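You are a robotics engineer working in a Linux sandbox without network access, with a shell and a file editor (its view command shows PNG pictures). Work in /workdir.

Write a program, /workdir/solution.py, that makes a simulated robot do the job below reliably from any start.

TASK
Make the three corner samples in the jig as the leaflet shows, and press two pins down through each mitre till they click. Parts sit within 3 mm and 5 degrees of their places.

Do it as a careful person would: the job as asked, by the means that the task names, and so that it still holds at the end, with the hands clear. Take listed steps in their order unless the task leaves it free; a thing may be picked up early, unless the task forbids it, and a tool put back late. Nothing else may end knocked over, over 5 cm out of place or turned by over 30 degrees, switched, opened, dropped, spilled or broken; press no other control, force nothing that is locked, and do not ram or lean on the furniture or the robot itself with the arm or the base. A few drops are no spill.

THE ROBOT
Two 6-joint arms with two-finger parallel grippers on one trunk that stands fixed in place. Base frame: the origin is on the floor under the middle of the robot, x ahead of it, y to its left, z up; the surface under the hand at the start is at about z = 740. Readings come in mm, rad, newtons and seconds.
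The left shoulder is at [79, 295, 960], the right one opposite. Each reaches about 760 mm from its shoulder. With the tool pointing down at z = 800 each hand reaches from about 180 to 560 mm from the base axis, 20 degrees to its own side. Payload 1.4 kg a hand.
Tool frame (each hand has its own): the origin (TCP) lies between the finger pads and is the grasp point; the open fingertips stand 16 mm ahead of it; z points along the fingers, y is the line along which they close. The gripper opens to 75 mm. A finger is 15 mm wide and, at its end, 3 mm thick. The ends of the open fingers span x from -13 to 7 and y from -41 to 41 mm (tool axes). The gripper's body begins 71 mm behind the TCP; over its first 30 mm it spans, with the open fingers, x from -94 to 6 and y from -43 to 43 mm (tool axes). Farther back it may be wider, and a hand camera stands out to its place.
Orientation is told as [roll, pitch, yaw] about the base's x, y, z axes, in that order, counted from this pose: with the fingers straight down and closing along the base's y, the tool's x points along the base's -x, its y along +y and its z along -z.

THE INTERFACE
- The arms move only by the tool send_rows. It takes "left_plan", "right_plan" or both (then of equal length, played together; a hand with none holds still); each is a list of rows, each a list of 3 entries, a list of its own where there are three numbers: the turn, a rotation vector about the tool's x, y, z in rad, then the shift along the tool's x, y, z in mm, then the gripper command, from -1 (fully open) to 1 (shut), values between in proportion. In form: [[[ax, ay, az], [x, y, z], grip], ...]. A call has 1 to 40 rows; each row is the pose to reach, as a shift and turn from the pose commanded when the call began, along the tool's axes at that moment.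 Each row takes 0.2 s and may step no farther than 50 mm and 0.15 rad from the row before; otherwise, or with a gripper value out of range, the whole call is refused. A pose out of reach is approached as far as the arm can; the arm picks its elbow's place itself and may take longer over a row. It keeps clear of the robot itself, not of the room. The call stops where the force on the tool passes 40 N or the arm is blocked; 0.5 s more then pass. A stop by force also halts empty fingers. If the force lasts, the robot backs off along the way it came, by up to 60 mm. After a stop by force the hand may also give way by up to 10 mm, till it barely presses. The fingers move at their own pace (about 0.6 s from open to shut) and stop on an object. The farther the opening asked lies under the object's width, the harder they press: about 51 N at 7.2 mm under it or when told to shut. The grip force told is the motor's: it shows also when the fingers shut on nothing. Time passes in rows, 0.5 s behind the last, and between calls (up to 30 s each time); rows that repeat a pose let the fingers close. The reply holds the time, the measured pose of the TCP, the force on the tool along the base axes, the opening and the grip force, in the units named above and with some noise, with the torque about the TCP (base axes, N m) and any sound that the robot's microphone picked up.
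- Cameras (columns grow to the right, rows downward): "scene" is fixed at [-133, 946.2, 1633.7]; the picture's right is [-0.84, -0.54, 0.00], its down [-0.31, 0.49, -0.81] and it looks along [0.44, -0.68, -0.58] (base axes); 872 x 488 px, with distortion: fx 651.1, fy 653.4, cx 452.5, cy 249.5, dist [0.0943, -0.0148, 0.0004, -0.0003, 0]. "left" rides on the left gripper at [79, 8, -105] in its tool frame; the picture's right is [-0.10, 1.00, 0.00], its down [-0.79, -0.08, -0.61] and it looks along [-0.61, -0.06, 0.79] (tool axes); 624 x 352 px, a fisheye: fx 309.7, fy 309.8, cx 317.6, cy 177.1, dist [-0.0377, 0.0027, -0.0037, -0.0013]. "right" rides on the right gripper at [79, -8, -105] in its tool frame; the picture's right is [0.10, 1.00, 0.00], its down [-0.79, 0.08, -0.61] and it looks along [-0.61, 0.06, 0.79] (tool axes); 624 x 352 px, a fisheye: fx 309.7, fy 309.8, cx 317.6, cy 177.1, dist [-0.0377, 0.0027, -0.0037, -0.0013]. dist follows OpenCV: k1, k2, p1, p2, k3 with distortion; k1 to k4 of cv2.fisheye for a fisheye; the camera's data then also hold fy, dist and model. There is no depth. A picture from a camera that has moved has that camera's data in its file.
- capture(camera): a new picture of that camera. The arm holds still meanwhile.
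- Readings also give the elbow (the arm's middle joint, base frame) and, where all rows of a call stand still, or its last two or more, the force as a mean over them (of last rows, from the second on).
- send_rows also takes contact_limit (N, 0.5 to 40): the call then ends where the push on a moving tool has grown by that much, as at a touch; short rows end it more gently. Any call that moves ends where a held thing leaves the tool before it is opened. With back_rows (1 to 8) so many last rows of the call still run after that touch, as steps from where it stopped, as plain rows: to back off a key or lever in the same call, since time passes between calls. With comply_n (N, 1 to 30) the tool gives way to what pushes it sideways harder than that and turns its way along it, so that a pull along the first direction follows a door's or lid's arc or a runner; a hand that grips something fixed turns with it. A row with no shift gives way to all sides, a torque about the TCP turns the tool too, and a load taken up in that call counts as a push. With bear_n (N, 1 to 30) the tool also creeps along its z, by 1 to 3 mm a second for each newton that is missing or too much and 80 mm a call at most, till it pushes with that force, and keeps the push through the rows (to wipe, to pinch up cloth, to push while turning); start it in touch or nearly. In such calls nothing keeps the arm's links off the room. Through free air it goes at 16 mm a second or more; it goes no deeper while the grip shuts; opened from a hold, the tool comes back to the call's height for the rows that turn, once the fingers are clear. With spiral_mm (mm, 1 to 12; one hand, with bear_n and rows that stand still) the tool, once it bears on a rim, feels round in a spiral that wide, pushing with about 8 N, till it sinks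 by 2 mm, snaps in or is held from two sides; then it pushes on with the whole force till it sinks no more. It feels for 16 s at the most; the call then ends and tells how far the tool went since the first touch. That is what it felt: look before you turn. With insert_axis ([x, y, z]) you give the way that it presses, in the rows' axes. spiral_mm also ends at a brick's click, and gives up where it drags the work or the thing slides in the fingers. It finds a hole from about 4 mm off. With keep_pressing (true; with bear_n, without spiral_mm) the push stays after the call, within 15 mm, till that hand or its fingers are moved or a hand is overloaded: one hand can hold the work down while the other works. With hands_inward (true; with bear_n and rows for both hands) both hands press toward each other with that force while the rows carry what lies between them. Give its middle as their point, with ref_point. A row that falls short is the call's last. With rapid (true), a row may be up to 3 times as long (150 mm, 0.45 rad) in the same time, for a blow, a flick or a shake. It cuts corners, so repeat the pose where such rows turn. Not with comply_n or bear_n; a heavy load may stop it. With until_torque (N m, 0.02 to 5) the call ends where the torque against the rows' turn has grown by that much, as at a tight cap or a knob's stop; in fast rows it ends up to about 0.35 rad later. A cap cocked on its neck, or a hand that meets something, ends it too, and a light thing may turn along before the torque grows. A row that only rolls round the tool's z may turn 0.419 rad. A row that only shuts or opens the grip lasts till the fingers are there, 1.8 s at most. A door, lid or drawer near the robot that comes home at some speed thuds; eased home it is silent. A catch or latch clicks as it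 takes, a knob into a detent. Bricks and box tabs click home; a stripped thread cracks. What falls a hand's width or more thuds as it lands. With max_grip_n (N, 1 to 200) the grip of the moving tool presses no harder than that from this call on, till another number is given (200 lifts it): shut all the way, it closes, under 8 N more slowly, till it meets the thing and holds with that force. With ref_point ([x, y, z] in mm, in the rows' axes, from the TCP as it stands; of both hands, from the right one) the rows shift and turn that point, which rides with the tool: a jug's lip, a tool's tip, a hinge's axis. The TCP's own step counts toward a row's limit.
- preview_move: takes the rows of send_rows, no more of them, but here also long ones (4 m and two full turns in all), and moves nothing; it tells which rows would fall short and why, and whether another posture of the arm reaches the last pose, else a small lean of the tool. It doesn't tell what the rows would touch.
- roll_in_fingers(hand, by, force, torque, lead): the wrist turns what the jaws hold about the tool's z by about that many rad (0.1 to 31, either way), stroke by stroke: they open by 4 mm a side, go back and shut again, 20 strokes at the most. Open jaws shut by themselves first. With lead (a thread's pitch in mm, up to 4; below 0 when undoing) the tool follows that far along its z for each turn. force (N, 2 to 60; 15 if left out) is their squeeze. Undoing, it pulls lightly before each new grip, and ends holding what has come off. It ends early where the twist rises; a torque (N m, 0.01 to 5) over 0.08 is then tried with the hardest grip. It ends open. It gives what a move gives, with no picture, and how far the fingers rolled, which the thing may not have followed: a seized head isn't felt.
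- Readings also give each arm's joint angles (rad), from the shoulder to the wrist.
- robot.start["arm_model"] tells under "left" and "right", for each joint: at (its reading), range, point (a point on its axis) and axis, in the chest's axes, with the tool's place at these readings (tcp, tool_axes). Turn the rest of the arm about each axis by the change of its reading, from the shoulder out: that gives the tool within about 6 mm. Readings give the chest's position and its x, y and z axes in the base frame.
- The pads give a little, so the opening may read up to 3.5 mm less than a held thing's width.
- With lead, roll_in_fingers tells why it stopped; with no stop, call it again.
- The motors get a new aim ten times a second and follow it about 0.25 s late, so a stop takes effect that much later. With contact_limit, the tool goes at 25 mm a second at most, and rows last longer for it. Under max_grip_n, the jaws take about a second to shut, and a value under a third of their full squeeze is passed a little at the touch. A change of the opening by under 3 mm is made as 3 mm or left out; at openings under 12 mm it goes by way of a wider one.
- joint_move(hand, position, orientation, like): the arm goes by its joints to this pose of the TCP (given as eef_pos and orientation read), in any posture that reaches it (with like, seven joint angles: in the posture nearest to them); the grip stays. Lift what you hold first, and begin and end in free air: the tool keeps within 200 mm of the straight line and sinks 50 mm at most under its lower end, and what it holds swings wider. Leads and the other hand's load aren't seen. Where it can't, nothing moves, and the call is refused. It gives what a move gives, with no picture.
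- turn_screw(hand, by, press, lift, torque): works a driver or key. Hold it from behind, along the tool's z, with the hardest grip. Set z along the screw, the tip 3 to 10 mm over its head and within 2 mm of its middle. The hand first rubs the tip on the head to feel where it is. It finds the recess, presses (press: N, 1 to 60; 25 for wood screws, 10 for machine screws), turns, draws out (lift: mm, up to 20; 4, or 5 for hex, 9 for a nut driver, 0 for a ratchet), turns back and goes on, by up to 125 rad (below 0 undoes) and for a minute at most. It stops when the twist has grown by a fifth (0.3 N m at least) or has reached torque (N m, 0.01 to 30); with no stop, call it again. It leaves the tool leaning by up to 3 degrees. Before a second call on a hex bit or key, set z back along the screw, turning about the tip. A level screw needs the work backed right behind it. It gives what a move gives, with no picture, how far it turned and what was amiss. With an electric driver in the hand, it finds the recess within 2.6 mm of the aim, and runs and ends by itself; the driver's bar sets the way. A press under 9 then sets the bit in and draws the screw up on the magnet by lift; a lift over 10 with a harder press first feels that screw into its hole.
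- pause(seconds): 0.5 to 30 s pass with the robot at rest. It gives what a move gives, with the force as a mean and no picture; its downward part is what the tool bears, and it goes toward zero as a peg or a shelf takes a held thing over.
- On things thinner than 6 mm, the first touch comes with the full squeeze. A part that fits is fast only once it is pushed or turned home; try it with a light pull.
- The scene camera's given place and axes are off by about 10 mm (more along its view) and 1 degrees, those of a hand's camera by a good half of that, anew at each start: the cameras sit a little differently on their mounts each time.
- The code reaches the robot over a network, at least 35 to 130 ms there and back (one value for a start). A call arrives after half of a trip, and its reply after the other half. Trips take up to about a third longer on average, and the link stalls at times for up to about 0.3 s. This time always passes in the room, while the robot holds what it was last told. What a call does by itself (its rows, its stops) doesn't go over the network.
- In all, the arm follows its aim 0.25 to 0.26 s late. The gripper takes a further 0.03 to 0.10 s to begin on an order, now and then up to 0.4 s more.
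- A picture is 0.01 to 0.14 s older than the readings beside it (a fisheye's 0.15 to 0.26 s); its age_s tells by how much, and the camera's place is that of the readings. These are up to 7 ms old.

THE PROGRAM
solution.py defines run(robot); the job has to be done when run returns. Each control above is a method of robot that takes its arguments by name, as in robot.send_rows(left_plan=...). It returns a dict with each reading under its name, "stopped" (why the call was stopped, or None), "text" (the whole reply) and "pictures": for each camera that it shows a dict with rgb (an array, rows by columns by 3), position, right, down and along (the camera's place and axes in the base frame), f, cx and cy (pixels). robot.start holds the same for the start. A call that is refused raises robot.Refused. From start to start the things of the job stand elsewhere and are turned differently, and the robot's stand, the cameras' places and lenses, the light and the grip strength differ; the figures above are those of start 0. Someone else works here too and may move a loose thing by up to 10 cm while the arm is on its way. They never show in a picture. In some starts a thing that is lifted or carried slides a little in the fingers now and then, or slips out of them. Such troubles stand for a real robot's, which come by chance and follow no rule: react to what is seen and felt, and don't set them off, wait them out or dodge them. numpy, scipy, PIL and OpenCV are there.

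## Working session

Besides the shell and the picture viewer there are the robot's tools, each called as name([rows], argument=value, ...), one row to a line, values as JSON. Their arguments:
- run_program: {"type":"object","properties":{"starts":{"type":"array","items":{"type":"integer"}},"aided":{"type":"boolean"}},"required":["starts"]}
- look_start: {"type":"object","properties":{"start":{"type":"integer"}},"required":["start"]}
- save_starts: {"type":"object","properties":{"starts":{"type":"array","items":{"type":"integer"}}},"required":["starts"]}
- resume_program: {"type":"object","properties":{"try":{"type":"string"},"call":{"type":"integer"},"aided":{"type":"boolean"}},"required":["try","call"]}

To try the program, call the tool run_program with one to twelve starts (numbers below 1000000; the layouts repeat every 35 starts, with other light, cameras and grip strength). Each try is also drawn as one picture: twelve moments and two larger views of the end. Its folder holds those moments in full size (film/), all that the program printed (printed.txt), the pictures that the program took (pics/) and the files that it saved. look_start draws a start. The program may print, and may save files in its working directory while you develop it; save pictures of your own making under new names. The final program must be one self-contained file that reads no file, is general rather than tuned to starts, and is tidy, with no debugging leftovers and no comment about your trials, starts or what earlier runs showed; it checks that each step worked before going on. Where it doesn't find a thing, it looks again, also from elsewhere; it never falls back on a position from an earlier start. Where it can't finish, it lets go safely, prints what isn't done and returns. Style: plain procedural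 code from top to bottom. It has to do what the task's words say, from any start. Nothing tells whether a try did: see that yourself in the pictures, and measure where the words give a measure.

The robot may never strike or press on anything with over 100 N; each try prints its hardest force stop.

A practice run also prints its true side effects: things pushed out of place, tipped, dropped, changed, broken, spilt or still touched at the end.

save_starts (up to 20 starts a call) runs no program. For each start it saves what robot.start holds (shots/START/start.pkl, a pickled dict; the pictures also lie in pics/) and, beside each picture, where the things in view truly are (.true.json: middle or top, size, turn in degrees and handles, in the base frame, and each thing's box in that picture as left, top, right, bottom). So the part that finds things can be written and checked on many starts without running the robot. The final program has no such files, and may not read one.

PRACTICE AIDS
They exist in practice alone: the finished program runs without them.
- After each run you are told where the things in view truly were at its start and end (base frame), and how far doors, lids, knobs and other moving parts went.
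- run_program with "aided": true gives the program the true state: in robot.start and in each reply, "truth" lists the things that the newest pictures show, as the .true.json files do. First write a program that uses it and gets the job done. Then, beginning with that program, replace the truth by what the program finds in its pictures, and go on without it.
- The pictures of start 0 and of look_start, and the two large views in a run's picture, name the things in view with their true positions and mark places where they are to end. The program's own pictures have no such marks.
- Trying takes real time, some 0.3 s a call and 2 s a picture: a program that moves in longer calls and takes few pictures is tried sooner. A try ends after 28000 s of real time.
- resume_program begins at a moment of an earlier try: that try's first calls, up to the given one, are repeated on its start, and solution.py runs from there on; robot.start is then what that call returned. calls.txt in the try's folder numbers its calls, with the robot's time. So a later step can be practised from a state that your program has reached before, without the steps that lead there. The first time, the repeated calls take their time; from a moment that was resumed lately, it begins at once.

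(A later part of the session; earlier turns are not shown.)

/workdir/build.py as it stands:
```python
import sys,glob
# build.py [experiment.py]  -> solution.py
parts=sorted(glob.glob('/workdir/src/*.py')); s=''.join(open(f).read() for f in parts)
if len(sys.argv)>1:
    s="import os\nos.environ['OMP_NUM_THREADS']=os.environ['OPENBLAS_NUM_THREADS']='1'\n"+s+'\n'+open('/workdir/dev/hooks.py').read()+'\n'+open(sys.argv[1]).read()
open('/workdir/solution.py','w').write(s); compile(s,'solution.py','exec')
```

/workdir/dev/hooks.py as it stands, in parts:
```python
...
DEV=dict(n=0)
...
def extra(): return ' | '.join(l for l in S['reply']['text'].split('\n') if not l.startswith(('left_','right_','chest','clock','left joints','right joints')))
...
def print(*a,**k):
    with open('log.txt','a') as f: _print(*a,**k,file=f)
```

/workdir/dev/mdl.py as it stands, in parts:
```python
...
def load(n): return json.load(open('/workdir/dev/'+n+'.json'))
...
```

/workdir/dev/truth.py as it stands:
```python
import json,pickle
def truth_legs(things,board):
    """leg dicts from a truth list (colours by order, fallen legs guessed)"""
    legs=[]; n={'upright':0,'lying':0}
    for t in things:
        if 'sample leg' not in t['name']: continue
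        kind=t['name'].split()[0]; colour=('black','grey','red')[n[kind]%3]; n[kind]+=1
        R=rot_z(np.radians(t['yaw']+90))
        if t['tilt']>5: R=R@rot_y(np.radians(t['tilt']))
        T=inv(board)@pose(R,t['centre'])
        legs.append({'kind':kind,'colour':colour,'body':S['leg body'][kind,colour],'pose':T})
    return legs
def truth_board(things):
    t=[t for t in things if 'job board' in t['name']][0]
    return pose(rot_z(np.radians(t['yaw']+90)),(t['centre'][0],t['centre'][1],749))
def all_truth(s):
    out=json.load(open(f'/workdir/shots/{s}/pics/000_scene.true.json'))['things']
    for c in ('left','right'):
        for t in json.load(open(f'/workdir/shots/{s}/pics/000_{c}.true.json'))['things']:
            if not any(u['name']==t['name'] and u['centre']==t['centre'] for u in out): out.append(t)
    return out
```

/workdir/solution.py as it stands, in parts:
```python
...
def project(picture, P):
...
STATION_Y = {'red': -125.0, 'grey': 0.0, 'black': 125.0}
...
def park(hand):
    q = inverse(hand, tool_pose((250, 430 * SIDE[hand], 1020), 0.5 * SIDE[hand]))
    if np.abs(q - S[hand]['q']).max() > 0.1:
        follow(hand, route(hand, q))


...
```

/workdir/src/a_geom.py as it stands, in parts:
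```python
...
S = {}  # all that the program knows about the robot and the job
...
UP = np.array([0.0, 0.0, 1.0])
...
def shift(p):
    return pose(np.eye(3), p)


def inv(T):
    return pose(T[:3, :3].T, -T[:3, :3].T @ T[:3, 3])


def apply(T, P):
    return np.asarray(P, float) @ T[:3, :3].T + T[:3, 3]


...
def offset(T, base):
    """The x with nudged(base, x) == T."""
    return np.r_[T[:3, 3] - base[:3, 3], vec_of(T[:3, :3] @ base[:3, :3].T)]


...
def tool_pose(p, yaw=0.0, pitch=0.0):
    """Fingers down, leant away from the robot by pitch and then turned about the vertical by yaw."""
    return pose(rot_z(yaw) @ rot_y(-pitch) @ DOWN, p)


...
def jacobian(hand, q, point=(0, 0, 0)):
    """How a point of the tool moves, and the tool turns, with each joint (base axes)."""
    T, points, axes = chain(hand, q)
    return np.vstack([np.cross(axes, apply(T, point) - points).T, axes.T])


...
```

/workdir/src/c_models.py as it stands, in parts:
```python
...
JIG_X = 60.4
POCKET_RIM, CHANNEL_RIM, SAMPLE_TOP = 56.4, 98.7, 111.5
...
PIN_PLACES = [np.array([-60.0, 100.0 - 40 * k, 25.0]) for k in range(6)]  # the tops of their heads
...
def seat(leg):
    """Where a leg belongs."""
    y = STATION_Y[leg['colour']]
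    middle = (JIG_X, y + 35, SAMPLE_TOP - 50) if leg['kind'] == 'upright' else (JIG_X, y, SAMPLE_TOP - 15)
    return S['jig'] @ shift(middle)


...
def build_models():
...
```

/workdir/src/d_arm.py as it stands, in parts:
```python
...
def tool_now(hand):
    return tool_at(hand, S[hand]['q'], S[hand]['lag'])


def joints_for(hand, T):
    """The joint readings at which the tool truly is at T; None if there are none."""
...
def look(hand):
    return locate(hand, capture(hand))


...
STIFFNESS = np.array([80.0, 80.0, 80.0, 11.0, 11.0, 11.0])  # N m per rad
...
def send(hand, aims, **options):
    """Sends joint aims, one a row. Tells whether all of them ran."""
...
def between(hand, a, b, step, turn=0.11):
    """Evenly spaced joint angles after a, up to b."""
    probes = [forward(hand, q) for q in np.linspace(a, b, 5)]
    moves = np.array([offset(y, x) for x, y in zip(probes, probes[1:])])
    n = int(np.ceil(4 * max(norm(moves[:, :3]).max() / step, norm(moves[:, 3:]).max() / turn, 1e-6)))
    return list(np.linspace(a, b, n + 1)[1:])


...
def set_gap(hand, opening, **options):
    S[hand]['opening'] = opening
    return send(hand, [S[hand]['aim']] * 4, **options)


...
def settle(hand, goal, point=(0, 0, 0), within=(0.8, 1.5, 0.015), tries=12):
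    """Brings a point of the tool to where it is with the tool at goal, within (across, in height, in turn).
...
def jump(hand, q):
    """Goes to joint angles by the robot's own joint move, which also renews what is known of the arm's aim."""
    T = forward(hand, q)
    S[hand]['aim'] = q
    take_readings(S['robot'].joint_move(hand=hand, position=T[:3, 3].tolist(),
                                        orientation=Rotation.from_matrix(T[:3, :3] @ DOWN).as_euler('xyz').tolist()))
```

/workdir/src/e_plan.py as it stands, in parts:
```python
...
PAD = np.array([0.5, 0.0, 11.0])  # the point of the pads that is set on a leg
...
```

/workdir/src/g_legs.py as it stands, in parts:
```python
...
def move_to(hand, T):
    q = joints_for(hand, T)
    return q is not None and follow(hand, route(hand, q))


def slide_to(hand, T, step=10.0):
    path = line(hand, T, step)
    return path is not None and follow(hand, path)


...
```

```bash
cd /workdir && ./L
```

```text
[('upright', 'black', array([-39., 262.,  50.])), ('lying', 'black', array([-143.,  -94.,   15.])), ('upright', 'grey', array([-163.,  228.,   50.])), ('lying', 'grey', array([-150.,   57.,   15.])), ('upright', 'red', array([-100.,  419.,   50.])), ('lying', 'red', array([-133., -192.,   15.]))]
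  pic 1 l 0.60 833 [-2.6  5.6  0.7] [24.8 26.7 -5.9] 0.6s
  pic 2 l 0.58 874 [-0.3  1.7 -0.3] [ 8.5 -0.9  6. ] 0.5s
  pic 3 l 0.55 384 [ 0.7 -3.8 -0.6] [-8.4 -1.  -3.8] 0.1s
  pic 4 l 0.60 929 [ 1.2 -0.1 -0. ] [ 3.  -2.3 -1.5] 0.1s
  pic 5 r 0.58 868 [-0.4  0.4  1.1] [-26.5   3.6 -22.5] 0.6s
  pic 6 r 0.58 812 [-2.2 -2.5 -1.3] [-3.7  9.5  0.4] 0.6s
  pic 7 r 0.62 470 [ 0.4  2.8 -1.4] [ 7.8 -1.6  4.5] 0.1s
  pic 8 r 0.61 879 [ 0.1 -0.4 -0.4] [-4.2 -2.7 -1.2] 0.1s
upright red left 1 4.2 17.8 from [-104.2  424.7   79.8] [ 0.3 -0.4 -0.9] to [ 60.4 -82.9  91.3] [ 0.  -0.5 -0.9] pic 8 t 40.7
  leg fit 0.62 99 [ 0.2 -0.3 -0.3 -0.3 -2.9  8.8]
  leg fit 0.57 144 [ 0.7 -0.3 -0.2  7.9  5.9 27.8]
  settle (True, 0) [-1.   1.1 -0.8 -0.   0.   0. ]
  gap 17.4 54.1
  grasp fit 0.54 80 [-0.6  0.5  0.2  1.5 16.1  5.2]
  grasp fit 0.62 75 [-0.  -0.   0.1 -3.3  3.1  1.8]
  grasp fit 0.35 47 [ -0.1   0.   -0.5   0.8 -14.   -0.2]
  settle (False, 8) [-0.2 -0.5  0.7 -2.2  0.5  5. ]
  down [  0.3  -1.2   8.9 -11.7  -0.5   1.2] [ 0.4 -0.3  3.8] [  2.9  26.8  22.5 -27.3  13.8  -8.1]
  grasp fit 0.29 13 [-0.2  0.1  0.   0.  -1.5  1.4]
  put fit 0.42 26 [ 0.4 -2.2 -1.7 12.2  2.8  0.5]
upright grey left 1 4.1 17.8 from [-158.6  227.7   80.7] [-0.2  0.  -1. ] to [ 60.4  39.4 108.2] [ 0.  -0.2 -1. ] pic 15 t 77.8
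  leg fit 0.49 55 [ 0.2  0.5  0.2 -2.1 -0.4 -7.3]
  leg fit 0.39 96 [-0.4  0.3  0.1  1.6 -1.2  4.8]
  settle (True, 2) [ 1.2 -0.1  0.4 -0.   0.   0. ]
  gap 17.1 53.8
  grasp fit 0.46 97 [ 0.3  0.4 -0.   5.1 12.   5.2]
  grasp fit 0.34 95 [ -0.7  -0.2   0.5   5.  -10.5   2.6]
  grasp fit 0.44 82 [ 0.8  0.4 -1.1 -0.8 -3.6  0.6]
  settle (True, 2) [ 0.2 -0.2  0.3  2.8 -2.5  1.7]
  down [-0.9 -0.7  0.4 -2.2  0.1 -0.4] [ 0.9 -0.4  0.4] [ -1.1  17.6   6.8 -10.2  -2.3  -4.9]
  grasp fit 0.38 71 [ 0.4  0.1 -0.4 -3.9 -3.2  0.3]
  put fit 0.59 41 [-0.8 -1.1  3.2  9.7 13.8  0.1]
upright black left 1 3.2 17.8 from [-39.2 264.5  61. ] [-0.  0. -1.] to [ 60.4 162.5  80.5] [ 0.  0. -1.] pic 22 t 106.4
  leg fit 0.52 151 [ 0.2 -0.2  0.2 -0.3 -4.   4.8]
  leg fit 0.46 173 [-0.  -0.1  0.2  1.9 -0.5  1.4]
  settle (True, 1) [-0.3 -0.5 -0.3 -0.   0.   0. ]
  gap 17.1 54.2
  grasp fit 0.44 119 [ 0.1  0.4 -0.1  5.7 -3.   4.6]
  grasp fit 0.38 113 [-0.  -0.  -0.   1.2 -1.6  4.3]
  grasp fit 0.37 96 [ 0.1  0.   0.1 -1.8  6.5  0.1]
  settle (True, 2) [ 0.5 -0.2  0.4 -1.6 -1.3 -6.9]
  down [-0.1 -0.3 -0.5 -2.9  6.   0.3] [ 0.3 -0.2 -0.3] [  1.9   9.1  18.7 -20.    6.7   5.2]
  grasp fit 0.28 58 [-0.1  0.  -0.2 -0.  -6.5  1.4]
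  put fit 0.59 59 [-0.5 -0.9  1.2 -0.9 -1.  -7.2]
lying red right 1 4.6 17.8 from [-108.9 -194.5   34.2] [-0.3  0.  -0.9] to [  60.4 -149.2  121.7] [ 0.   0.3 -0.9] pic 29 t 131.1
  leg fit 0.44 79 [-0.   0.4 -0.2 -1.8  3.2  6.8]
  leg fit 0.38 82 [ 0.2 -0.  -0.3 -2.   5.1  1.4]
  settle (True, 1) [-0.7 -0.9  1.2 -0.   0.  -0. ]
  gap 17.4 53.9
  grasp fit 0.52 58 [-0.7  0.2  0.1  1.6 17.3  1.9]
  grasp fit 0.53 39 [ 0.4 -0.2 -0.6 -2.  16.8 -0.1]
  grasp fit 0.51 50 [ 0.3  0.  -0.2  0.4 -8.6 -0.7]
  settle (True, 0) [-0.4  0.6 -1.2 -4.9  1.  -0.8]
  down [-0.2  0.6 -1.  -5.7  0.   0.2] [-0.1  0.2  0.6] [ -5.3  13.4  13.6 -14.3  -9.6  -8.4]
  grasp fit 0.31 51 [-0.4  0.3  0.4  3.  -6.   1.4]
  put fit 0.43 60 [ 0.9  0.4  2.1 -8.8  4.1  0.3]
lying grey left 1 4.7 17.8 from [-132.3   43.2   34.7] [-0.1  0.1 -1. ] to [ 60.4  22.4 119.2] [ 0.  -0.2 -1. ] pic 36 t 161.9
  leg fit 0.66 79 [-0.2 -0.5 -0.2  1.1 -0.8  4.2]
  leg fit 0.54 82 [-0.1  0.3  0.  -2.9 -3.7  0.9]
  settle (True, 0) [-0.4  1.3 -0.5  0.   0.   0. ]
  gap 17.1 54.0
  grasp fit 0.63 53 [ -1.    0.2  -0.2   2.  -27.8   0.3]
  grasp fit 0.76 32 [-0.4  0.   0.3 -0.3 -3.8  1.5]
  grasp fit 0.79 49 [ 0.2  0.  -0.3  0.1 -4.8  0.5]
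  settle (True, 2) [-0.4 -0.3 -1.1  4.4  3.9  0.1]
  down [-0.1  0.1 -1.8  4.5  4.4 -2. ] [-0.1 -0.8  0.4] [  1.1   7.2  19.  -18.6  -6.5   6.3]
  grasp fit 0.77 34 [ 0.1  0.1 -0.6  0.5 10.4  2. ]
  put fit 0.86 37 [ 0.3  0.   1.3 22.5 -1.2 -1.7]
lying black left 1 3.7 17.8 from [-142.8  -94.4   35. ] [-0.  0. -1.] to [ 60.4 125.5 119.5] [ 0. -0. -1.] pic 43 t 195.8
  leg fit 0.57 103 [ 0.5  0.  -0.3  3.9 -0.4 -2.1]
  leg fit 0.48 103 [ 0.2 -0.1 -0.3  1.8 -3.3  0.8]
  settle (True, 1) [-0.7  0.2  0.5 -0.   0.  -0. ]
  gap 17.1 54.3
  grasp fit 0.59 70 [ 0.   0.2  0.8 -1.2 -4.2  3. ]
  grasp fit 0.63 64 [ 0.1  0.1  0.   0.3 -2.8  2.4]
  grasp fit 0.49 61 [ 0.3  0.1 -0.9  3.8 12.1  1.5]
  settle (False, 8) [-0.6  0.  -1.1 -6.7  3.5  6.5]
  down [ 0.3  0.8 -0.2 -3.7  3.5  7.4] [ 0.4 -0.4 -0.1] [  3.9  11.3  15.7 -16.1   7.9  -5.3]
  grasp fit 0.47 64 [ 0.1  0.  -0.4 -0.7 12.   1.8]
  put fit 0.65 67 [ 0.1 -0.4  0.2 12.1  0.4  0. ]
```

View /workdir/runs/013_start5/film.png

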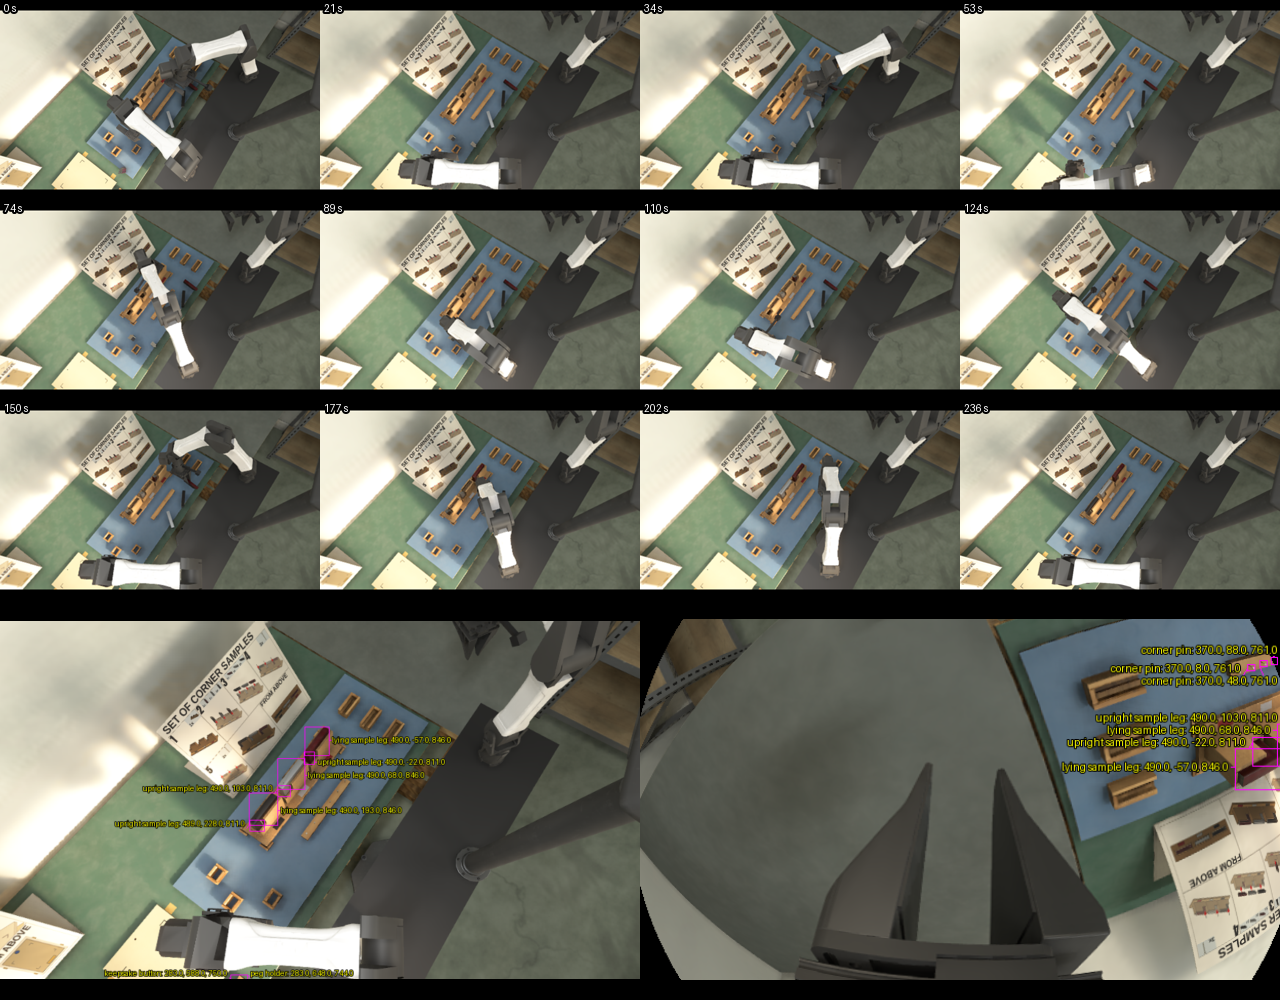

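```bash
cd /workdir && tail -5 runs/013_start5/calls.txt | cut -c1-200 && cat >> dev/hooks.py <<'E'
def resumed(robot,path):
    S.clear(); S.update(pickle.load(open('/workdir/runs/'+path+'/S.pkl','rb'))); S['robot']=robot; build_models()
    for l in S['legs']: l['body']=S['leg body'][l['kind'],l['colour']]
def save_state():
    pickle.dump({k:v for k,v in S.items() if k not in('robot','reply')},open('S.pkl','wb'))
def pin_truth():
    return [(t['centre'],t['tilt']) for t in DEV['truth'] or [] if t['name']=='corner pin']
E
cat > exp/e5.py <<'E'
def run(robot):
    resumed(robot,'013_start5'); h='left'; a=S[h]
    for l in S['legs']: l['pose']=seat(l)
    a['opening']=14.0
    T=tool_pose(PIN_PLACES[0]+[0.3,0,11])
    move_to(h,shift(30*UP)@T); look(h); slide_to(h,shift(12*UP)@T); look(h); slide_to(h,T); print(settle(h,T,PAD,(0.8,0.8,0.02),10),offset(tool_now(h),T)); look(h)
    tip=apply(inv(tool_now(h)),PIN_PLACES[0]-25*UP); tip[1]=0; print('tip',tip)
    set_gap(h,0.0); print('gap',a['gap'],a['squeeze']); look(h); S['pins'][0]=None
    slide_to(h,shift(25*UP)@T); print('gap',a['gap'],a['force'],extra()); look(h)
    hole=np.array([JIG_X,125+34,SAMPLE_TOP]); G=tool_pose(hole)@shift(-tip)
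    move_to(h,shift(25*UP)@G); look(h); slide_to(h,shift(6*UP)@G); look(h)
    A=shift(2.5*UP)@G; print(settle(h,A,tip,(0.4,1.0,0.02),15),apply(tool_now(h),tip)-hole); look(h); print(pin_truth())
    pickle.dump(tip,open('tip.pkl','wb')); save_state()
    for d in (3,7,12,17):
        slide_to(h,shift(-d*UP)@G,3); print(d,apply(tool_now(h),tip)-hole,a['force'],a['gap'],extra()); look(h); print(pin_truth())
    set_gap(h,14.0); look(h); print(pin_truth()); slide_to(h,shift(20*UP)@G); look(h); print(pin_truth())
E
python build.py exp/e5.py
```

```text
160 227.3 s capture
161 229.0 s send_rows
162 230.8 s send_rows
163 230.9 s capture
164 235.8 s send_rows
```

resume_program(try="013_start5", call=164, aided=true)

```text
start 5: the program ran to its end; ended at 279 s after 46 calls; force stops 0; side effects: none; picture: runs/014_start5/film.png
truly, at the start (base frame, mm): upright sample leg middle [391.0, 330.0, 799.0], turned -85.0 degrees; lying sample leg middle [287.0, -26.0, 764.0], turned 120.0 degrees; upright sample leg middle [267.0, 296.0, 799.0], turned 176.0 degrees; lying sample leg middle [280.0, 125.0, 764.0], turned 142.0 degrees; upright sample leg middle [330.0, 487.0, 799.0], turned -54.0 degrees; lying sample leg middle [297.0, -124.0, 764.0], turned -6.0 degrees; corner sample job board middle [430.0, 68.0, 757.0], turned -90.0 degrees; pinning jig middle [490.0, 68.0, 798.0], turned -90.0 degrees; keepsake button middle [283.0, 588.0, 750.0], turned -90.0 degrees; peg holder middle [283.0, 648.0, 744.0], turned -90.0 degrees
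truly, at the end (base frame, mm): upright sample leg middle [489.0, 228.0, 811.0], turned -90.0 degrees; lying sample leg middle [490.0, 193.0, 846.0], turned -90.0 degrees; upright sample leg middle [490.0, 103.0, 811.0], turned -90.0 degrees; lying sample leg middle [490.0, 68.0, 846.0], turned -90.0 degrees; upright sample leg middle [490.0, -22.0, 811.0], turned -90.0 degrees; lying sample leg middle [490.0, -57.0, 846.0], turned -90.0 degrees; corner pin middle [489.0, 227.0, 858.0], turned -90.0 degrees; corner pin middle [370.0, 128.0, 761.0], turned -90.0 degrees; corner pin middle [370.0, 88.0, 761.0], turned -90.0 degrees; corner pin middle [370.0, 48.0, 761.0], turned -90.0 degrees; corner pin middle [370.0, 8.0, 761.0], turned -90.0 degrees; corner pin middle [370.0, -32.0, 761.0], turned -90.0 degrees; pinning jig middle [490.0, 68.0, 798.0], turned -90.0 degrees; corner sample job board middle [430.0, 68.0, 757.0], turned -90.0 degrees; leaflet middle [724.0, -5.0, 873.0], turned -89.0 degrees; keepsake button middle [283.0, 588.0, 750.0], turned -90.0 degrees
```

```bash
cd /workdir && ./L; cat zz.py; cat mp.py
```

```text
  pic 1 l 0.65 599 [-0.7  0.6  0.3] [ 0.3  1.  -0.2] 0.1s
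  pic 2 l 0.67 494 [-0.1  0.6  0.1] [-0.3  2.   1.6] 0.1s
(True, 4) [ 0.   0.4  0.6  0.   0.  -0. ]
  pic 3 l 0.67 460 [-0.1 -0.3  0. ] [-0.   1.4 -1.6] 0.1s
tip [ 0.2  0.  36.5]
gap 2.7 54.3
  pic 4 l 0.67 446 [ 0.1 -0.2  0.1] [-0.1 -0.  -0.5] 0.1s
gap 2.7 [ 0.2  0.8 -0.9] 
  pic 5 l 0.66 562 [0.5 0.5 0.1] [-0.5 -1.   0.9] 0.1s
  pic 6 l 0.57 547 [ 0.1 -0.7  0.3] [-0.3 -1.6 -1.7] 0.1s
  pic 7 l 0.56 528 [-0.2  0.3 -0.3] [ 1.2 -1.6 -0. ] 0.1s
(False, 15) [0.6 0.2 2.9]
  pic 8 l 0.57 497 [-0.1  0.6  0.1] [-0.4 -1.   0.3] 0.1s
[([491.0, 227.0, 876.0], 0), ([370.0, 128.0, 761.0], 2), ([370.0, 88.0, 761.0], 2), ([370.0, 48.0, 761.0], 2), ([370.0, 8.0, 761.0], 2), ([370.0, -32.0, 761.0], 2)]
3 [-2.  -0.3 -5.5] [ 2.3 -1.3  0.5] 2.7 
  pic 9 l 0.56 511 [-0.2 -0.4 -0.2] [ 1.2 -0.9 -0.2] 0.1s
[([488.0, 226.0, 867.0], 0), ([370.0, 128.0, 761.0], 2), ([370.0, 88.0, 761.0], 2), ([370.0, 48.0, 761.0], 2), ([370.0, 8.0, 761.0], 2), ([370.0, -32.0, 761.0], 2)]
7 [-1.7 -0.3 -7.1] [ 1.7 -0.7 -0.3] 2.7 
  pic 10 l 0.57 509 [-0.3 -0.3  0.3] [ 0.  -0.5  0.6] 0.1s
[([489.0, 226.0, 866.0], 0), ([370.0, 128.0, 761.0], 2), ([370.0, 88.0, 761.0], 2), ([370.0, 48.0, 761.0], 2), ([370.0, 8.0, 761.0], 2), ([370.0, -32.0, 761.0], 2)]
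12 [-2.  -0.7 -8.3] [2.3 0.2 2.2] 2.7 
  pic 11 l 0.56 506 [-0.1  0.1  0.3] [-0.5 -1.   1.2] 0.1s
[([489.0, 226.0, 865.0], 0), ([370.0, 128.0, 761.0], 2), ([370.0, 88.0, 761.0], 2), ([370.0, 48.0, 761.0], 2), ([370.0, 8.0, 761.0], 2), ([370.0, -32.0, 761.0], 2)]
17 [ -1.2   0.1 -14.7] [ 2.1 -0.3  3.3] 2.7 
  pic 12 l 0.56 500 [-0.2 -0.2  0.1] [0.1 0.1 0.1] 0.1s
[([489.0, 227.0, 858.0], 1), ([370.0, 128.0, 761.0], 2), ([370.0, 88.0, 761.0], 2), ([370.0, 48.0, 761.0], 2), ([370.0, 8.0, 761.0], 2), ([370.0, -32.0, 761.0], 2)]
  pic 13 l 0.57 501 [-0.  -0.4  0.1] [ 0.7 -0.  -0.3] 0.1s
[([489.0, 227.0, 858.0], 1), ([370.0, 128.0, 761.0], 2), ([370.0, 88.0, 761.0], 2), ([370.0, 48.0, 761.0], 2), ([370.0, 8.0, 761.0], 2), ([370.0, -32.0, 761.0], 2)]
  pic 14 l 0.57 523 [ 0.4 -0.2 -0.2] [-1.1 -1.7 -0.2] 0.1s
[([489.0, 227.0, 858.0], 1), ([370.0, 128.0, 761.0], 2), ([370.0, 88.0, 761.0], 2), ([370.0, 48.0, 761.0], 2), ([370.0, 8.0, 761.0], 2), ([370.0, -32.0, 761.0], 2)]
import sys,cv2,numpy as np,pickle
# zz.py out cols scale w h run:idx:cx:cy ...  (cx,cy in upright picture px)
out=sys.argv[1]; cols=int(sys.argv[2]); sc=float(sys.argv[3]); w=int(sys.argv[4]); h=int(sys.argv[5]); ims=[]
for a in sys.argv[6:]:
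    run,i,cx,cy=a.split(':'); import glob; run=glob.glob(f'runs/{run}*')[0]
    im=pickle.load(open(f'{run}/c{int(i):03d}.pkl','rb'))['pic']['rgb'][::-1,::-1,::-1]
    x=int(np.clip(int(cx)-w//2,0,im.shape[1]-w)); y=int(np.clip(int(cy)-h//2,0,im.shape[0]-h))
    im=(255*(im[y:y+h,x:x+w]/255.)**0.65).astype(np.uint8); im=cv2.resize(im,None,fx=sc,fy=sc,interpolation=cv2.INTER_CUBIC)
    cv2.putText(im,f'{i} {x},{y}',(3,14),0,0.5,(0,255,255),1); ims.append(im)
H,W=ims[0].shape[:2]; M=np.zeros(((len(ims)+cols-1)//cols*H,cols*W,3),np.uint8)
for k,i in enumerate(ims): M[k//cols*H:k//cols*H+H,k%cols*W:k%cols*W+W]=i
cv2.imwrite(out,M)
import sys,cv2,numpy as np,pickle
# mp.py out cols scale run idx...   (pictures turned upright)
out=sys.argv[1]; cols=int(sys.argv[2]); sc=float(sys.argv[3]); run=sys.argv[4]
ims=[]; crop=None
for f in sys.argv[5:]:
    if ',' in f: crop=list(map(int,f.split(','))); continue
    d=pickle.load(open(f'{run}/c{int(f):03d}.pkl','rb')); im=d['pic']['rgb'][:,:,::-1]
    if crop: im=im[crop[1]:crop[3],crop[0]:crop[2]]
    im=(255*(im/255.)**0.75).astype(np.uint8)
    im=cv2.resize(np.ascontiguousarray(im[::-1,::-1]),None,fx=sc,fy=sc,interpolation=cv2.INTER_CUBIC if sc>1 else cv2.INTER_AREA)
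    cv2.putText(im,f+' '+d['tag'],(3,14),0,0.5,(0,255,255),1); ims.append(im)
h=max(i.shape[0] for i in ims); w=max(i.shape[1] for i in ims)
rows=(len(ims)+cols-1)//cols
M=np.zeros((rows*h,cols*w,3),np.uint8)
for k,i in enumerate(ims): M[k//cols*h:k//cols*h+i.shape[0],k%cols*w:k%cols*w+i.shape[1]]=i
cv2.imwrite(out,M)
```

```bash
cd /workdir && python zz.py v/a.png 4 3.2 100 110 014:2:320:170 014:3:320:170 014:4:320:170 014:5:320:170 014:7:320:150 014:8:320:150 014:9:320:150 014:10:320:150 014:11:320:150 014:12:320:150 014:13:320:150 014:14:320:130
```

```text
(no output)
```

View /workdir/v/a.png

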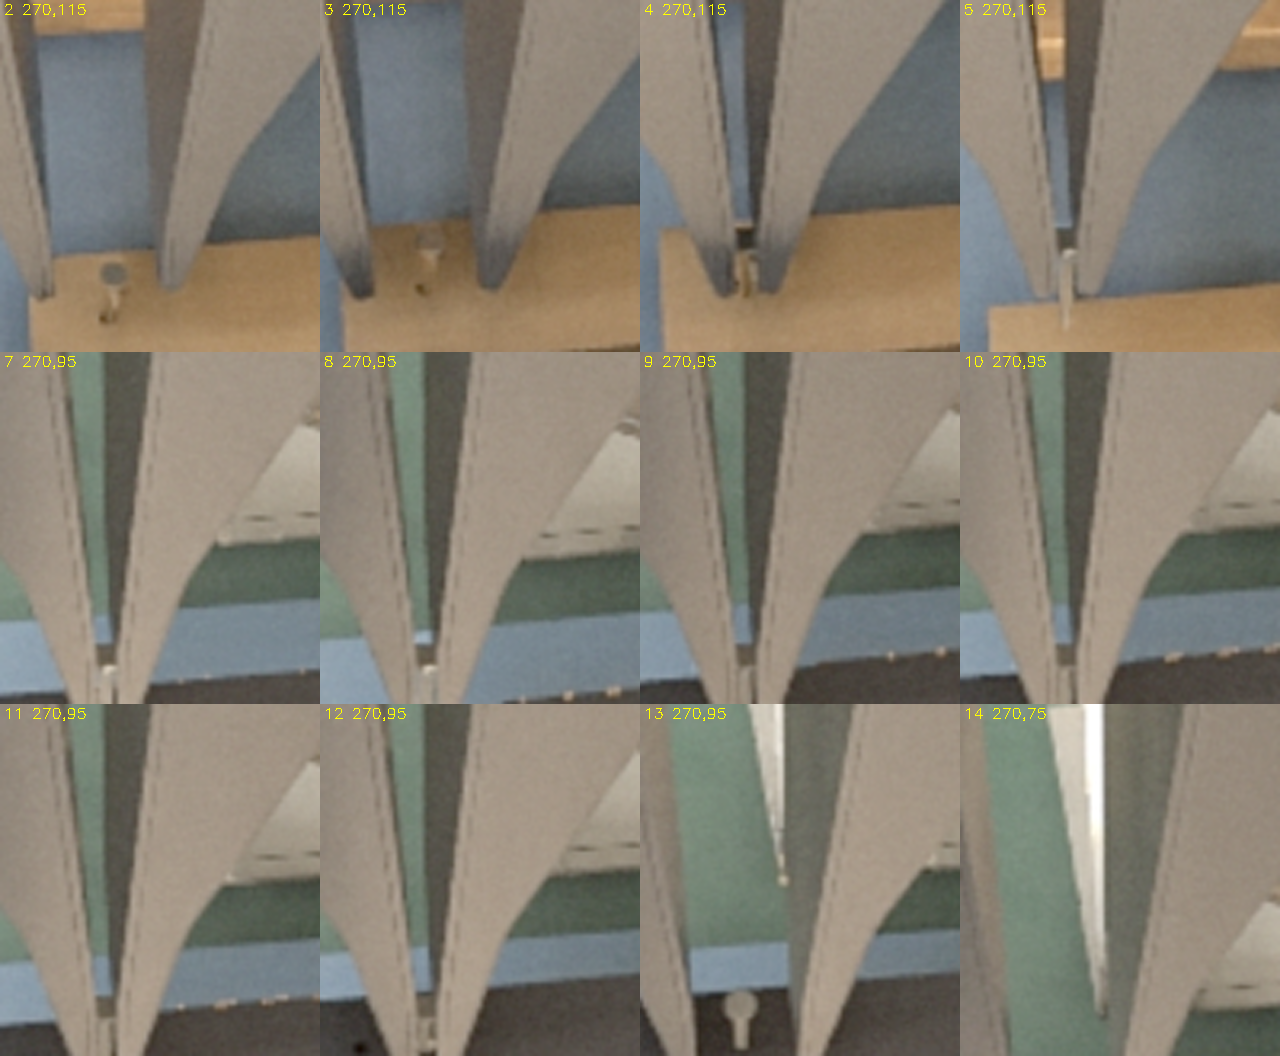

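```bash
cd /workdir && python zz.py v/a.png 4 4.5 70 60 014:7:320:215 014:8:320:215 014:9:320:215 014:10:320:215 014:11:320:215 014:12:320:215 014:13:320:215 014:14:320:235
```

```text
(no output)
```

View /workdir/v/a.png

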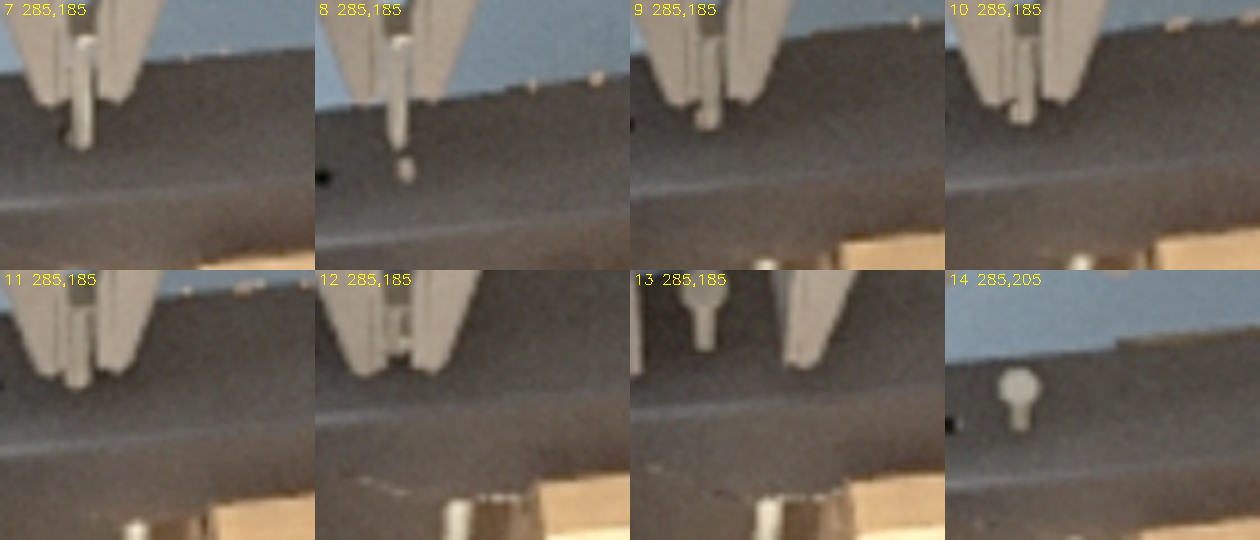

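```bash
cd /workdir && cat > exp/e6.py <<'E'
def push_aim(hand,T,point,force):
    q=joints_for(hand,T)
    return q+jacobian(hand,q,point)[:3].T@force/1000/STIFFNESS
def get_pin(h,k,yaw=0,pitch=0):
    a=S[h]; a['opening']=14.0
    T=tool_pose(PIN_PLACES[k],yaw,pitch)@shift((-0.3,0,-11))
    move_to(h,shift(30*UP)@T); look(h); slide_to(h,shift(12*UP)@T); look(h); slide_to(h,T); settle(h,T,PAD,(0.8,0.8,0.02),10); look(h)
    tip=apply(inv(tool_now(h)),PIN_PLACES[k]-25*UP); tip[1]=0
    set_gap(h,0.0); S['pins'][k]=None
    slide_to(h,shift(25*UP)@T); print('gap',a['gap'],'tip',tip); return tip
def press(h,hole,top,yaw=0,pitch=0):
    a=S[h]; a['opening']=0.0; pt=np.array([0.3,0,16]); G=tool_pose(hole+top*UP,yaw,pitch)@shift(-pt)
    set_gap(h,0.0); slide_to(h,shift(4*UP)@G); look(h); settle(h,shift(2*UP)@G,pt,(0.7,1.5,0.03),8); print('press from',apply(tool_now(h),pt)-hole)
    for F in (3,6,10,14,18,22,26,30,34):
        z=apply(tool_now(h),pt)[2]
        aim=push_aim(h,shift((z-2-G[2,3]-apply(G,pt)[2]+G[2,3])*UP)@G,pt,-F*UP)
        send(h,between(h,a['aim'],aim,6)+[aim]); print(F,apply(tool_now(h),pt)-hole,a['force'],extra())
        if 'click' in S['reply']['text']: break
    look(h); print(pin_truth()[:2]); slide_to(h,shift(25*UP)@G); look(h); print(pin_truth()[:2])
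def run(robot):
    resumed(robot,'014_start5'); h='left'; a=S[h]; DEV['v']=0
    jump(h,joints_for(h,tool_pose((JIG_X,159,170)))); a['opening']=14.0
    press(h,np.array([JIG_X-0.7,125+34,SAMPLE_TOP]),10)
    tip=get_pin(h,1)
    hole=np.array([JIG_X,125+43,SAMPLE_TOP]); G=tool_pose(hole)@shift(-tip)
    move_to(h,shift(25*UP)@G); look(h)
    for off in ((0,3.5),(0,2.5),(0,1.7),(4,0),(3,0),(2,0),(-3,0),(-2,0),(0,1),(0,0)):
        A=shift((*off,2.5))@G; slide_to(h,A); look(h); settle(h,A,tip,(0.5,1.0,0.02),8); p0=apply(tool_now(h),tip)-hole
        aim=a['q']+[0,0.014+0.022,0,0,0,0]
        send(h,between(h,a['aim'],aim,3)+[aim]); look(h); print(off,'pic',DEV['n'],p0,'->',apply(tool_now(h),tip)-hole,a['force'],a['gap'],pin_truth()[1],extra())
        slide_to(h,shift((*off,4))@G,4)
    save_state()
E
python build.py exp/e6.py
```

```text
(no output)
```

resume_program(try="014_start5", call=210, aided=true)

```text
start 5: the program ran to its end; ended at 422 s after 154 calls; force stops 0; side effects: sample pin is still touched; picture: runs/015_start5/film.png
truly, at the start (base frame, mm): upright sample leg middle [391.0, 330.0, 799.0], turned -85.0 degrees; lying sample leg middle [287.0, -26.0, 764.0], turned 120.0 degrees; upright sample leg middle [267.0, 296.0, 799.0], turned 176.0 degrees; lying sample leg middle [280.0, 125.0, 764.0], turned 142.0 degrees; upright sample leg middle [330.0, 487.0, 799.0], turned -54.0 degrees; lying sample leg middle [297.0, -124.0, 764.0], turned -6.0 degrees; corner sample job board middle [430.0, 68.0, 757.0], turned -90.0 degrees; pinning jig middle [490.0, 68.0, 798.0], turned -90.0 degrees; keepsake button middle [283.0, 588.0, 750.0], turned -90.0 degrees; peg holder middle [283.0, 648.0, 744.0], turned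 -90.0 degrees
truly, at the end (base frame, mm): upright sample leg middle [489.0, 228.0, 811.0], turned -90.0 degrees; lying sample leg middle [489.0, 193.0, 846.0], turned -90.0 degrees; upright sample leg middle [490.0, 103.0, 811.0], turned -90.0 degrees; lying sample leg middle [490.0, 68.0, 846.0], turned -90.0 degrees; upright sample leg middle [490.0, -22.0, 811.0], turned -90.0 degrees; lying sample leg middle [490.0, -57.0, 846.0], turned -90.0 degrees; corner pin middle [490.0, 227.0, 849.0], turned -89.0 degrees; corner pin middle [491.0, 238.0, 873.0], turned -87.0 degrees; corner pin middle [370.0, 88.0, 761.0], turned -90.0 degrees; corner pin middle [370.0, 48.0, 761.0], turned -90.0 degrees; corner pin middle [370.0, 8.0, 761.0], turned -90.0 degrees; corner pin middle [370.0, -32.0, 761.0], turned -90.0 degrees; pinning jig middle [490.0, 68.0, 798.0], turned -90.0 degrees; corner sample job board middle [430.0, 68.0, 757.0], turned -90.0 degrees; leaflet middle [724.0, -5.0, 873.0], turned -89.0 degrees; keepsake button middle [283.0, 588.0, 750.0], turned -90.0 degrees
```

```bash
cd /workdir && ./L; tail -n 2 runs/014*/calls.txt
```

```text
press from [ 0.2  0.5 12.2]
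3 [ 0.3 -0.6 10.7] [2.8 0.5 3.8] 
6 [-0.3  0.1  8.8] [0.5 0.2 6.2] 
10 [-0.1 -0.1  7.2] [ 1.1 -0.4 10.6] 
14 [ 0.2 -0.8 -0.5] [-1.  -0.1 11. ] heard: snap
18 [-0.  -0.1 -1.4] [-1.1  0.1 17.2] 
22 [-0.3 -1.3 -2.5] [-2.  -0.6 21.3] 
26 [-1.4  0.4 -4.3] [ 1.  -0.4 25.5] 
30 [-2.  -0.1 -6.7] [-0.6  0.  28.9] 
34 [-2.4  1.  -9.9] [ 0.4  0.  32.4] 
[([370.0, 128.0, 761.0], 2), ([370.0, 88.0, 761.0], 2)]
[([370.0, 128.0, 761.0], 2), ([370.0, 88.0, 761.0], 2)]
gap 2.7 tip [ 0.2  0.  35.2]
(0, 3.5) pic 9 [0.3 3.2 2.3] -> [-0.3  3.   1.8] [-0.3  0.1  3. ] 2.7 ([490.0, 240.0, 873.0], 3) 
(0, 2.5) pic 11 [-0.2  2.   2.3] -> [-0.6  1.9  1.7] [-1.2  0.8  4.3] 2.7 ([490.0, 239.0, 873.0], 3) 
(0, 1.7) pic 13 [0.1 2.5 2.3] -> [0.1 3.4 1.1] [ 2.3 -0.6  3.9] 2.7 ([490.0, 240.0, 873.0], 4) 
(4, 0) pic 15 [ 3.7 -0.2  2.9] -> [2.5 0.6 0.2] [-2.8  0.   1.5] 2.7 ([494.0, 238.0, 873.0], 4) 
(3, 0) pic 17 [3.3 0.2 2.1] -> [3.2 0.7 0.7] [-0.2 -0.5  2.4] 2.7 ([494.0, 238.0, 873.0], 4) 
(2, 0) pic 19 [ 2.1 -0.2  1.1] -> [1.6 0.4 0.4] [-2.8  0.   2.6] 2.7 ([493.0, 237.0, 873.0], 4) 
(-3, 0) pic 21 [-2.9  0.2  3.1] -> [-3.5  0.5  1.3] [-1.  -0.1  4.2] 2.7 ([487.0, 237.0, 873.0], 4) 
(-2, 0) pic 23 [-1.7  0.3  3.3] -> [-2.8  0.7  1.4] [-1.1  0.1  2.5] 2.7 ([370.0, 88.0, 761.0], 2) 
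(0, 1) pic 25 [0.5 1.  2.8] -> [0.1 0.8 0.8] [-1.7 -0.1  2. ] 2.7 ([491.0, 237.0, 873.0], 5) 
(0, 0) pic 27 [-1.6  0.6  1.5] -> [-1.3  1.3  0.4] [-1.7  0.1  3.4] 2.7 ([489.0, 237.0, 873.0], 5) 
209 278.8 s send_rows
210 278.9 s capture
```

```bash
cd /workdir && python zz.py v/a.png 5 5 50 52 015:2:320:215 015:6:320:215 015:8:320:215 015:9:320:215 015:11:320:215 015:14:320:215 015:15:320:215 015:19:320:215 015:21:320:215 015:23:320:215 015:24:320:215 015:25:320:215 015:26:320:215 015:27:320:215 015:5:320:190
```

```text
(no output)
```

View /workdir/v/a.png

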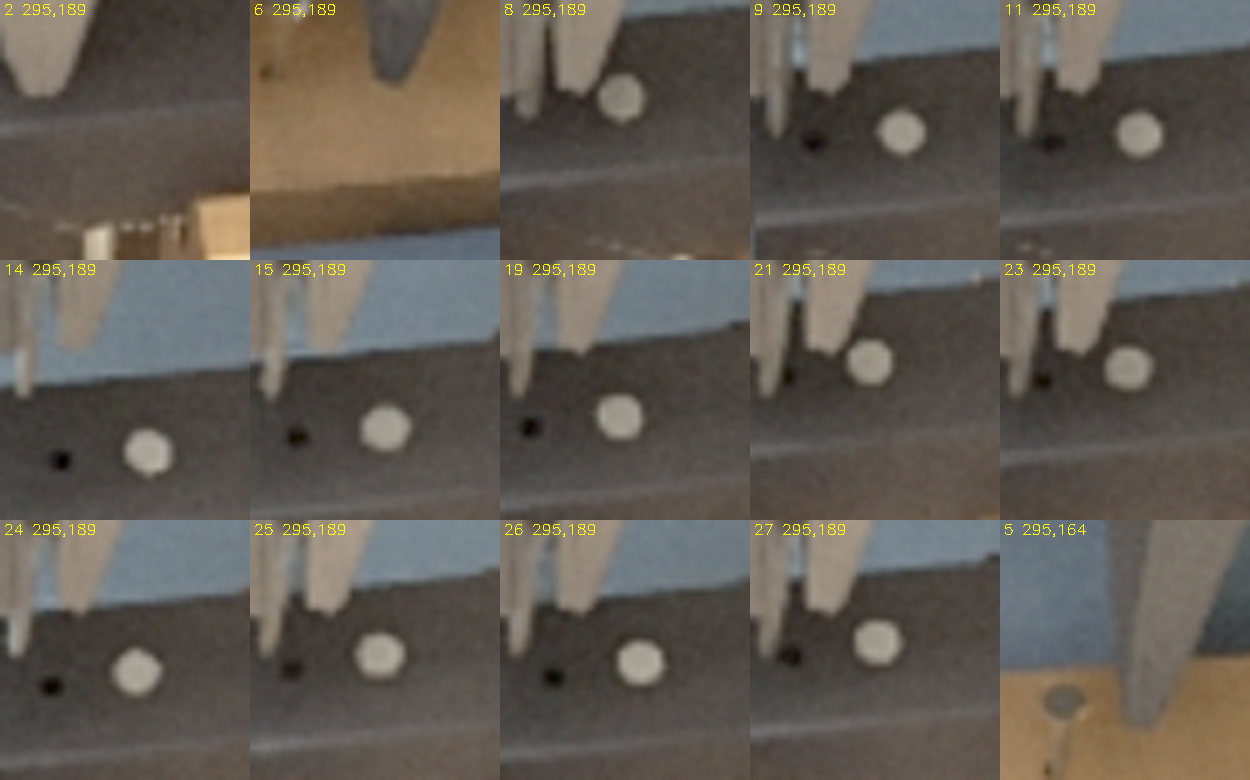

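```bash
cd /workdir
cat > exp/e7.py <<'E'
exec(open('/workdir/exp/e6.py').read().split('def run(')[0])
def run(robot):
    resumed(robot,'013_start5'); DEV['v']=0
    for l in S['legs']: l['pose']=seat(l)
    out=[]
    for h,k,pitch,cs in (('left',0,0,('black','grey','red')),('right',5,0.55,('grey','red','black'))):
        a=S[h]; yaw=0 if h=='left' else 0.6
        tip=get_pin(h,k,yaw,pitch); look(h); out.append((DEV['n'],tip,None)); 
        for c in cs:
            hole=np.array([JIG_X,STATION_Y[c]+43,SAMPLE_TOP]); G=tool_pose(hole,yaw,pitch)@shift(-tip)
            if not move_to(h,shift(20*UP)@G): continue
            look(h); out.append((DEV['n'],tip,hole)); slide_to(h,shift(7*UP)@G); look(h); out.append((DEV['n'],tip,hole))
            settle(h,shift(3*UP)@G,tip,(0.5,1.0,0.02),8); p=look(h); out.append((DEV['n'],tip,hole)); print(h,c,DEV['n'],apply(p['tool'],tip)-hole,p['fit']['score'],pin_truth())
            slide_to(h,shift(20*UP)@G)
        park(h)
    pickle.dump(out,open('out.pkl','wb'))
E
python build.py exp/e7.py
cat > pz.py <<'E'
# pz.py run cols scale half : crops round the expected pin tip from out.pkl
import sys,glob,pickle
from solution import *
run=glob.glob('runs/'+sys.argv[1]+'*')[0]; cols=int(sys.argv[2]); sc=int(sys.argv[3]); r=int(sys.argv[4]); ims=[]
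out=pickle.load(open(run+'/out.pkl','rb')); sel=list(map(int,sys.argv[5:]))
for n,tip,hole in out:
    if sel and n not in sel: continue
    d=pickle.load(open(f'{run}/c{n:03d}.pkl','rb')); p=d['pic']; uv=project(p,apply(inv(d['mount']),tip)); c=np.round(uv).astype(int)
    im=p['rgb'][c[1]-r:c[1]+r+1,c[0]-r:c[0]+r+1,::-1]; im=cv2.resize((255*(im/255.)**0.7).astype(np.uint8),None,fx=sc,fy=sc,interpolation=cv2.INTER_CUBIC)
    for q,col in ((uv,(0,0,255)),)+(((project(p,apply(inv(p['pose']),hole)),(0,255,0)),) if hole is not None else ()):
        cv2.circle(im,tuple(int(x) for x in (q-c+r+0.5)*sc),1,col,-1)
    im=np.ascontiguousarray(im[::-1,::-1]); cv2.putText(im,str(n),(3,14),0,0.5,(0,255,255),1); ims.append(im)
H,W=ims[0].shape[:2]; M=np.zeros(((len(ims)+cols-1)//cols*H,cols*W,3),np.uint8)
for k,i in enumerate(ims): M[k//cols*H:k//cols*H+H,k%cols*W:k%cols*W+W]=i
cv2.imwrite('v/a.png',M)
E
```

```text
(no output)
```

resume_program(try="013_start5", call=164, aided=true)

```text
start 5: the program ran to its end; ended at 304 s after 53 calls; force stops 0; side effects: sample pin is still touched; sample pin is still touched; picture: runs/016_start5/film.png
truly, at the start (base frame, mm): upright sample leg middle [391.0, 330.0, 799.0], turned -85.0 degrees; lying sample leg middle [287.0, -26.0, 764.0], turned 120.0 degrees; upright sample leg middle [267.0, 296.0, 799.0], turned 176.0 degrees; lying sample leg middle [280.0, 125.0, 764.0], turned 142.0 degrees; upright sample leg middle [330.0, 487.0, 799.0], turned -54.0 degrees; lying sample leg middle [297.0, -124.0, 764.0], turned -6.0 degrees; corner sample job board middle [430.0, 68.0, 757.0], turned -90.0 degrees; pinning jig middle [490.0, 68.0, 798.0], turned -90.0 degrees; keepsake button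 middle [283.0, 588.0, 750.0], turned -90.0 degrees; peg holder middle [283.0, 648.0, 744.0], turned -90.0 degrees
truly, at the end (base frame, mm): upright sample leg middle [489.0, 228.0, 811.0], turned -90.0 degrees; lying sample leg middle [490.0, 193.0, 846.0], turned -90.0 degrees; upright sample leg middle [490.0, 103.0, 811.0], turned -90.0 degrees; lying sample leg middle [490.0, 68.0, 846.0], turned -90.0 degrees; upright sample leg middle [490.0, -22.0, 811.0], turned -90.0 degrees; lying sample leg middle [490.0, -57.0, 846.0], turned -90.0 degrees; corner pin middle [248.0, 426.0, 997.0], turned -61.0 degrees; corner pin middle [370.0, 128.0, 761.0], turned -90.0 degrees; corner pin middle [370.0, 88.0, 761.0], turned -90.0 degrees; corner pin middle [370.0, 48.0, 761.0], turned -90.0 degrees; corner pin middle [370.0, 8.0, 761.0], turned -90.0 degrees; corner pin middle [243.0, -425.0, 997.0], turned -86.0 degrees; keepsake button middle [283.0, 588.0, 750.0], turned -90.0 degrees; peg holder middle [283.0, 648.0, 744.0], turned -90.0 degrees
```

```bash
cd /workdir && ./L | cut -c1-150; python pz.py 016 5 5 24
```

```text
gap 2.7 tip [-0.2  0.  36. ]
left black 7 [-1.4 -0.7  1.1] 0.5705876863161972 [([489.0, 235.0, 874.0], 0), ([370.0, 128.0, 761.0], 2), ([370.0, 88.0, 761.0], 2), ([370.0, 48.0, 76
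gap 2.7 tip [13.2  0.  32.2]
right red 14 [-0.7 -0.1  3.1] 0.49058463812032455 [([249.0, 426.0, 997.0], 1), ([370.0, 128.0, 761.0], 2), ([370.0, 88.0, 761.0], 2), ([370.0, 48.0, 7
```

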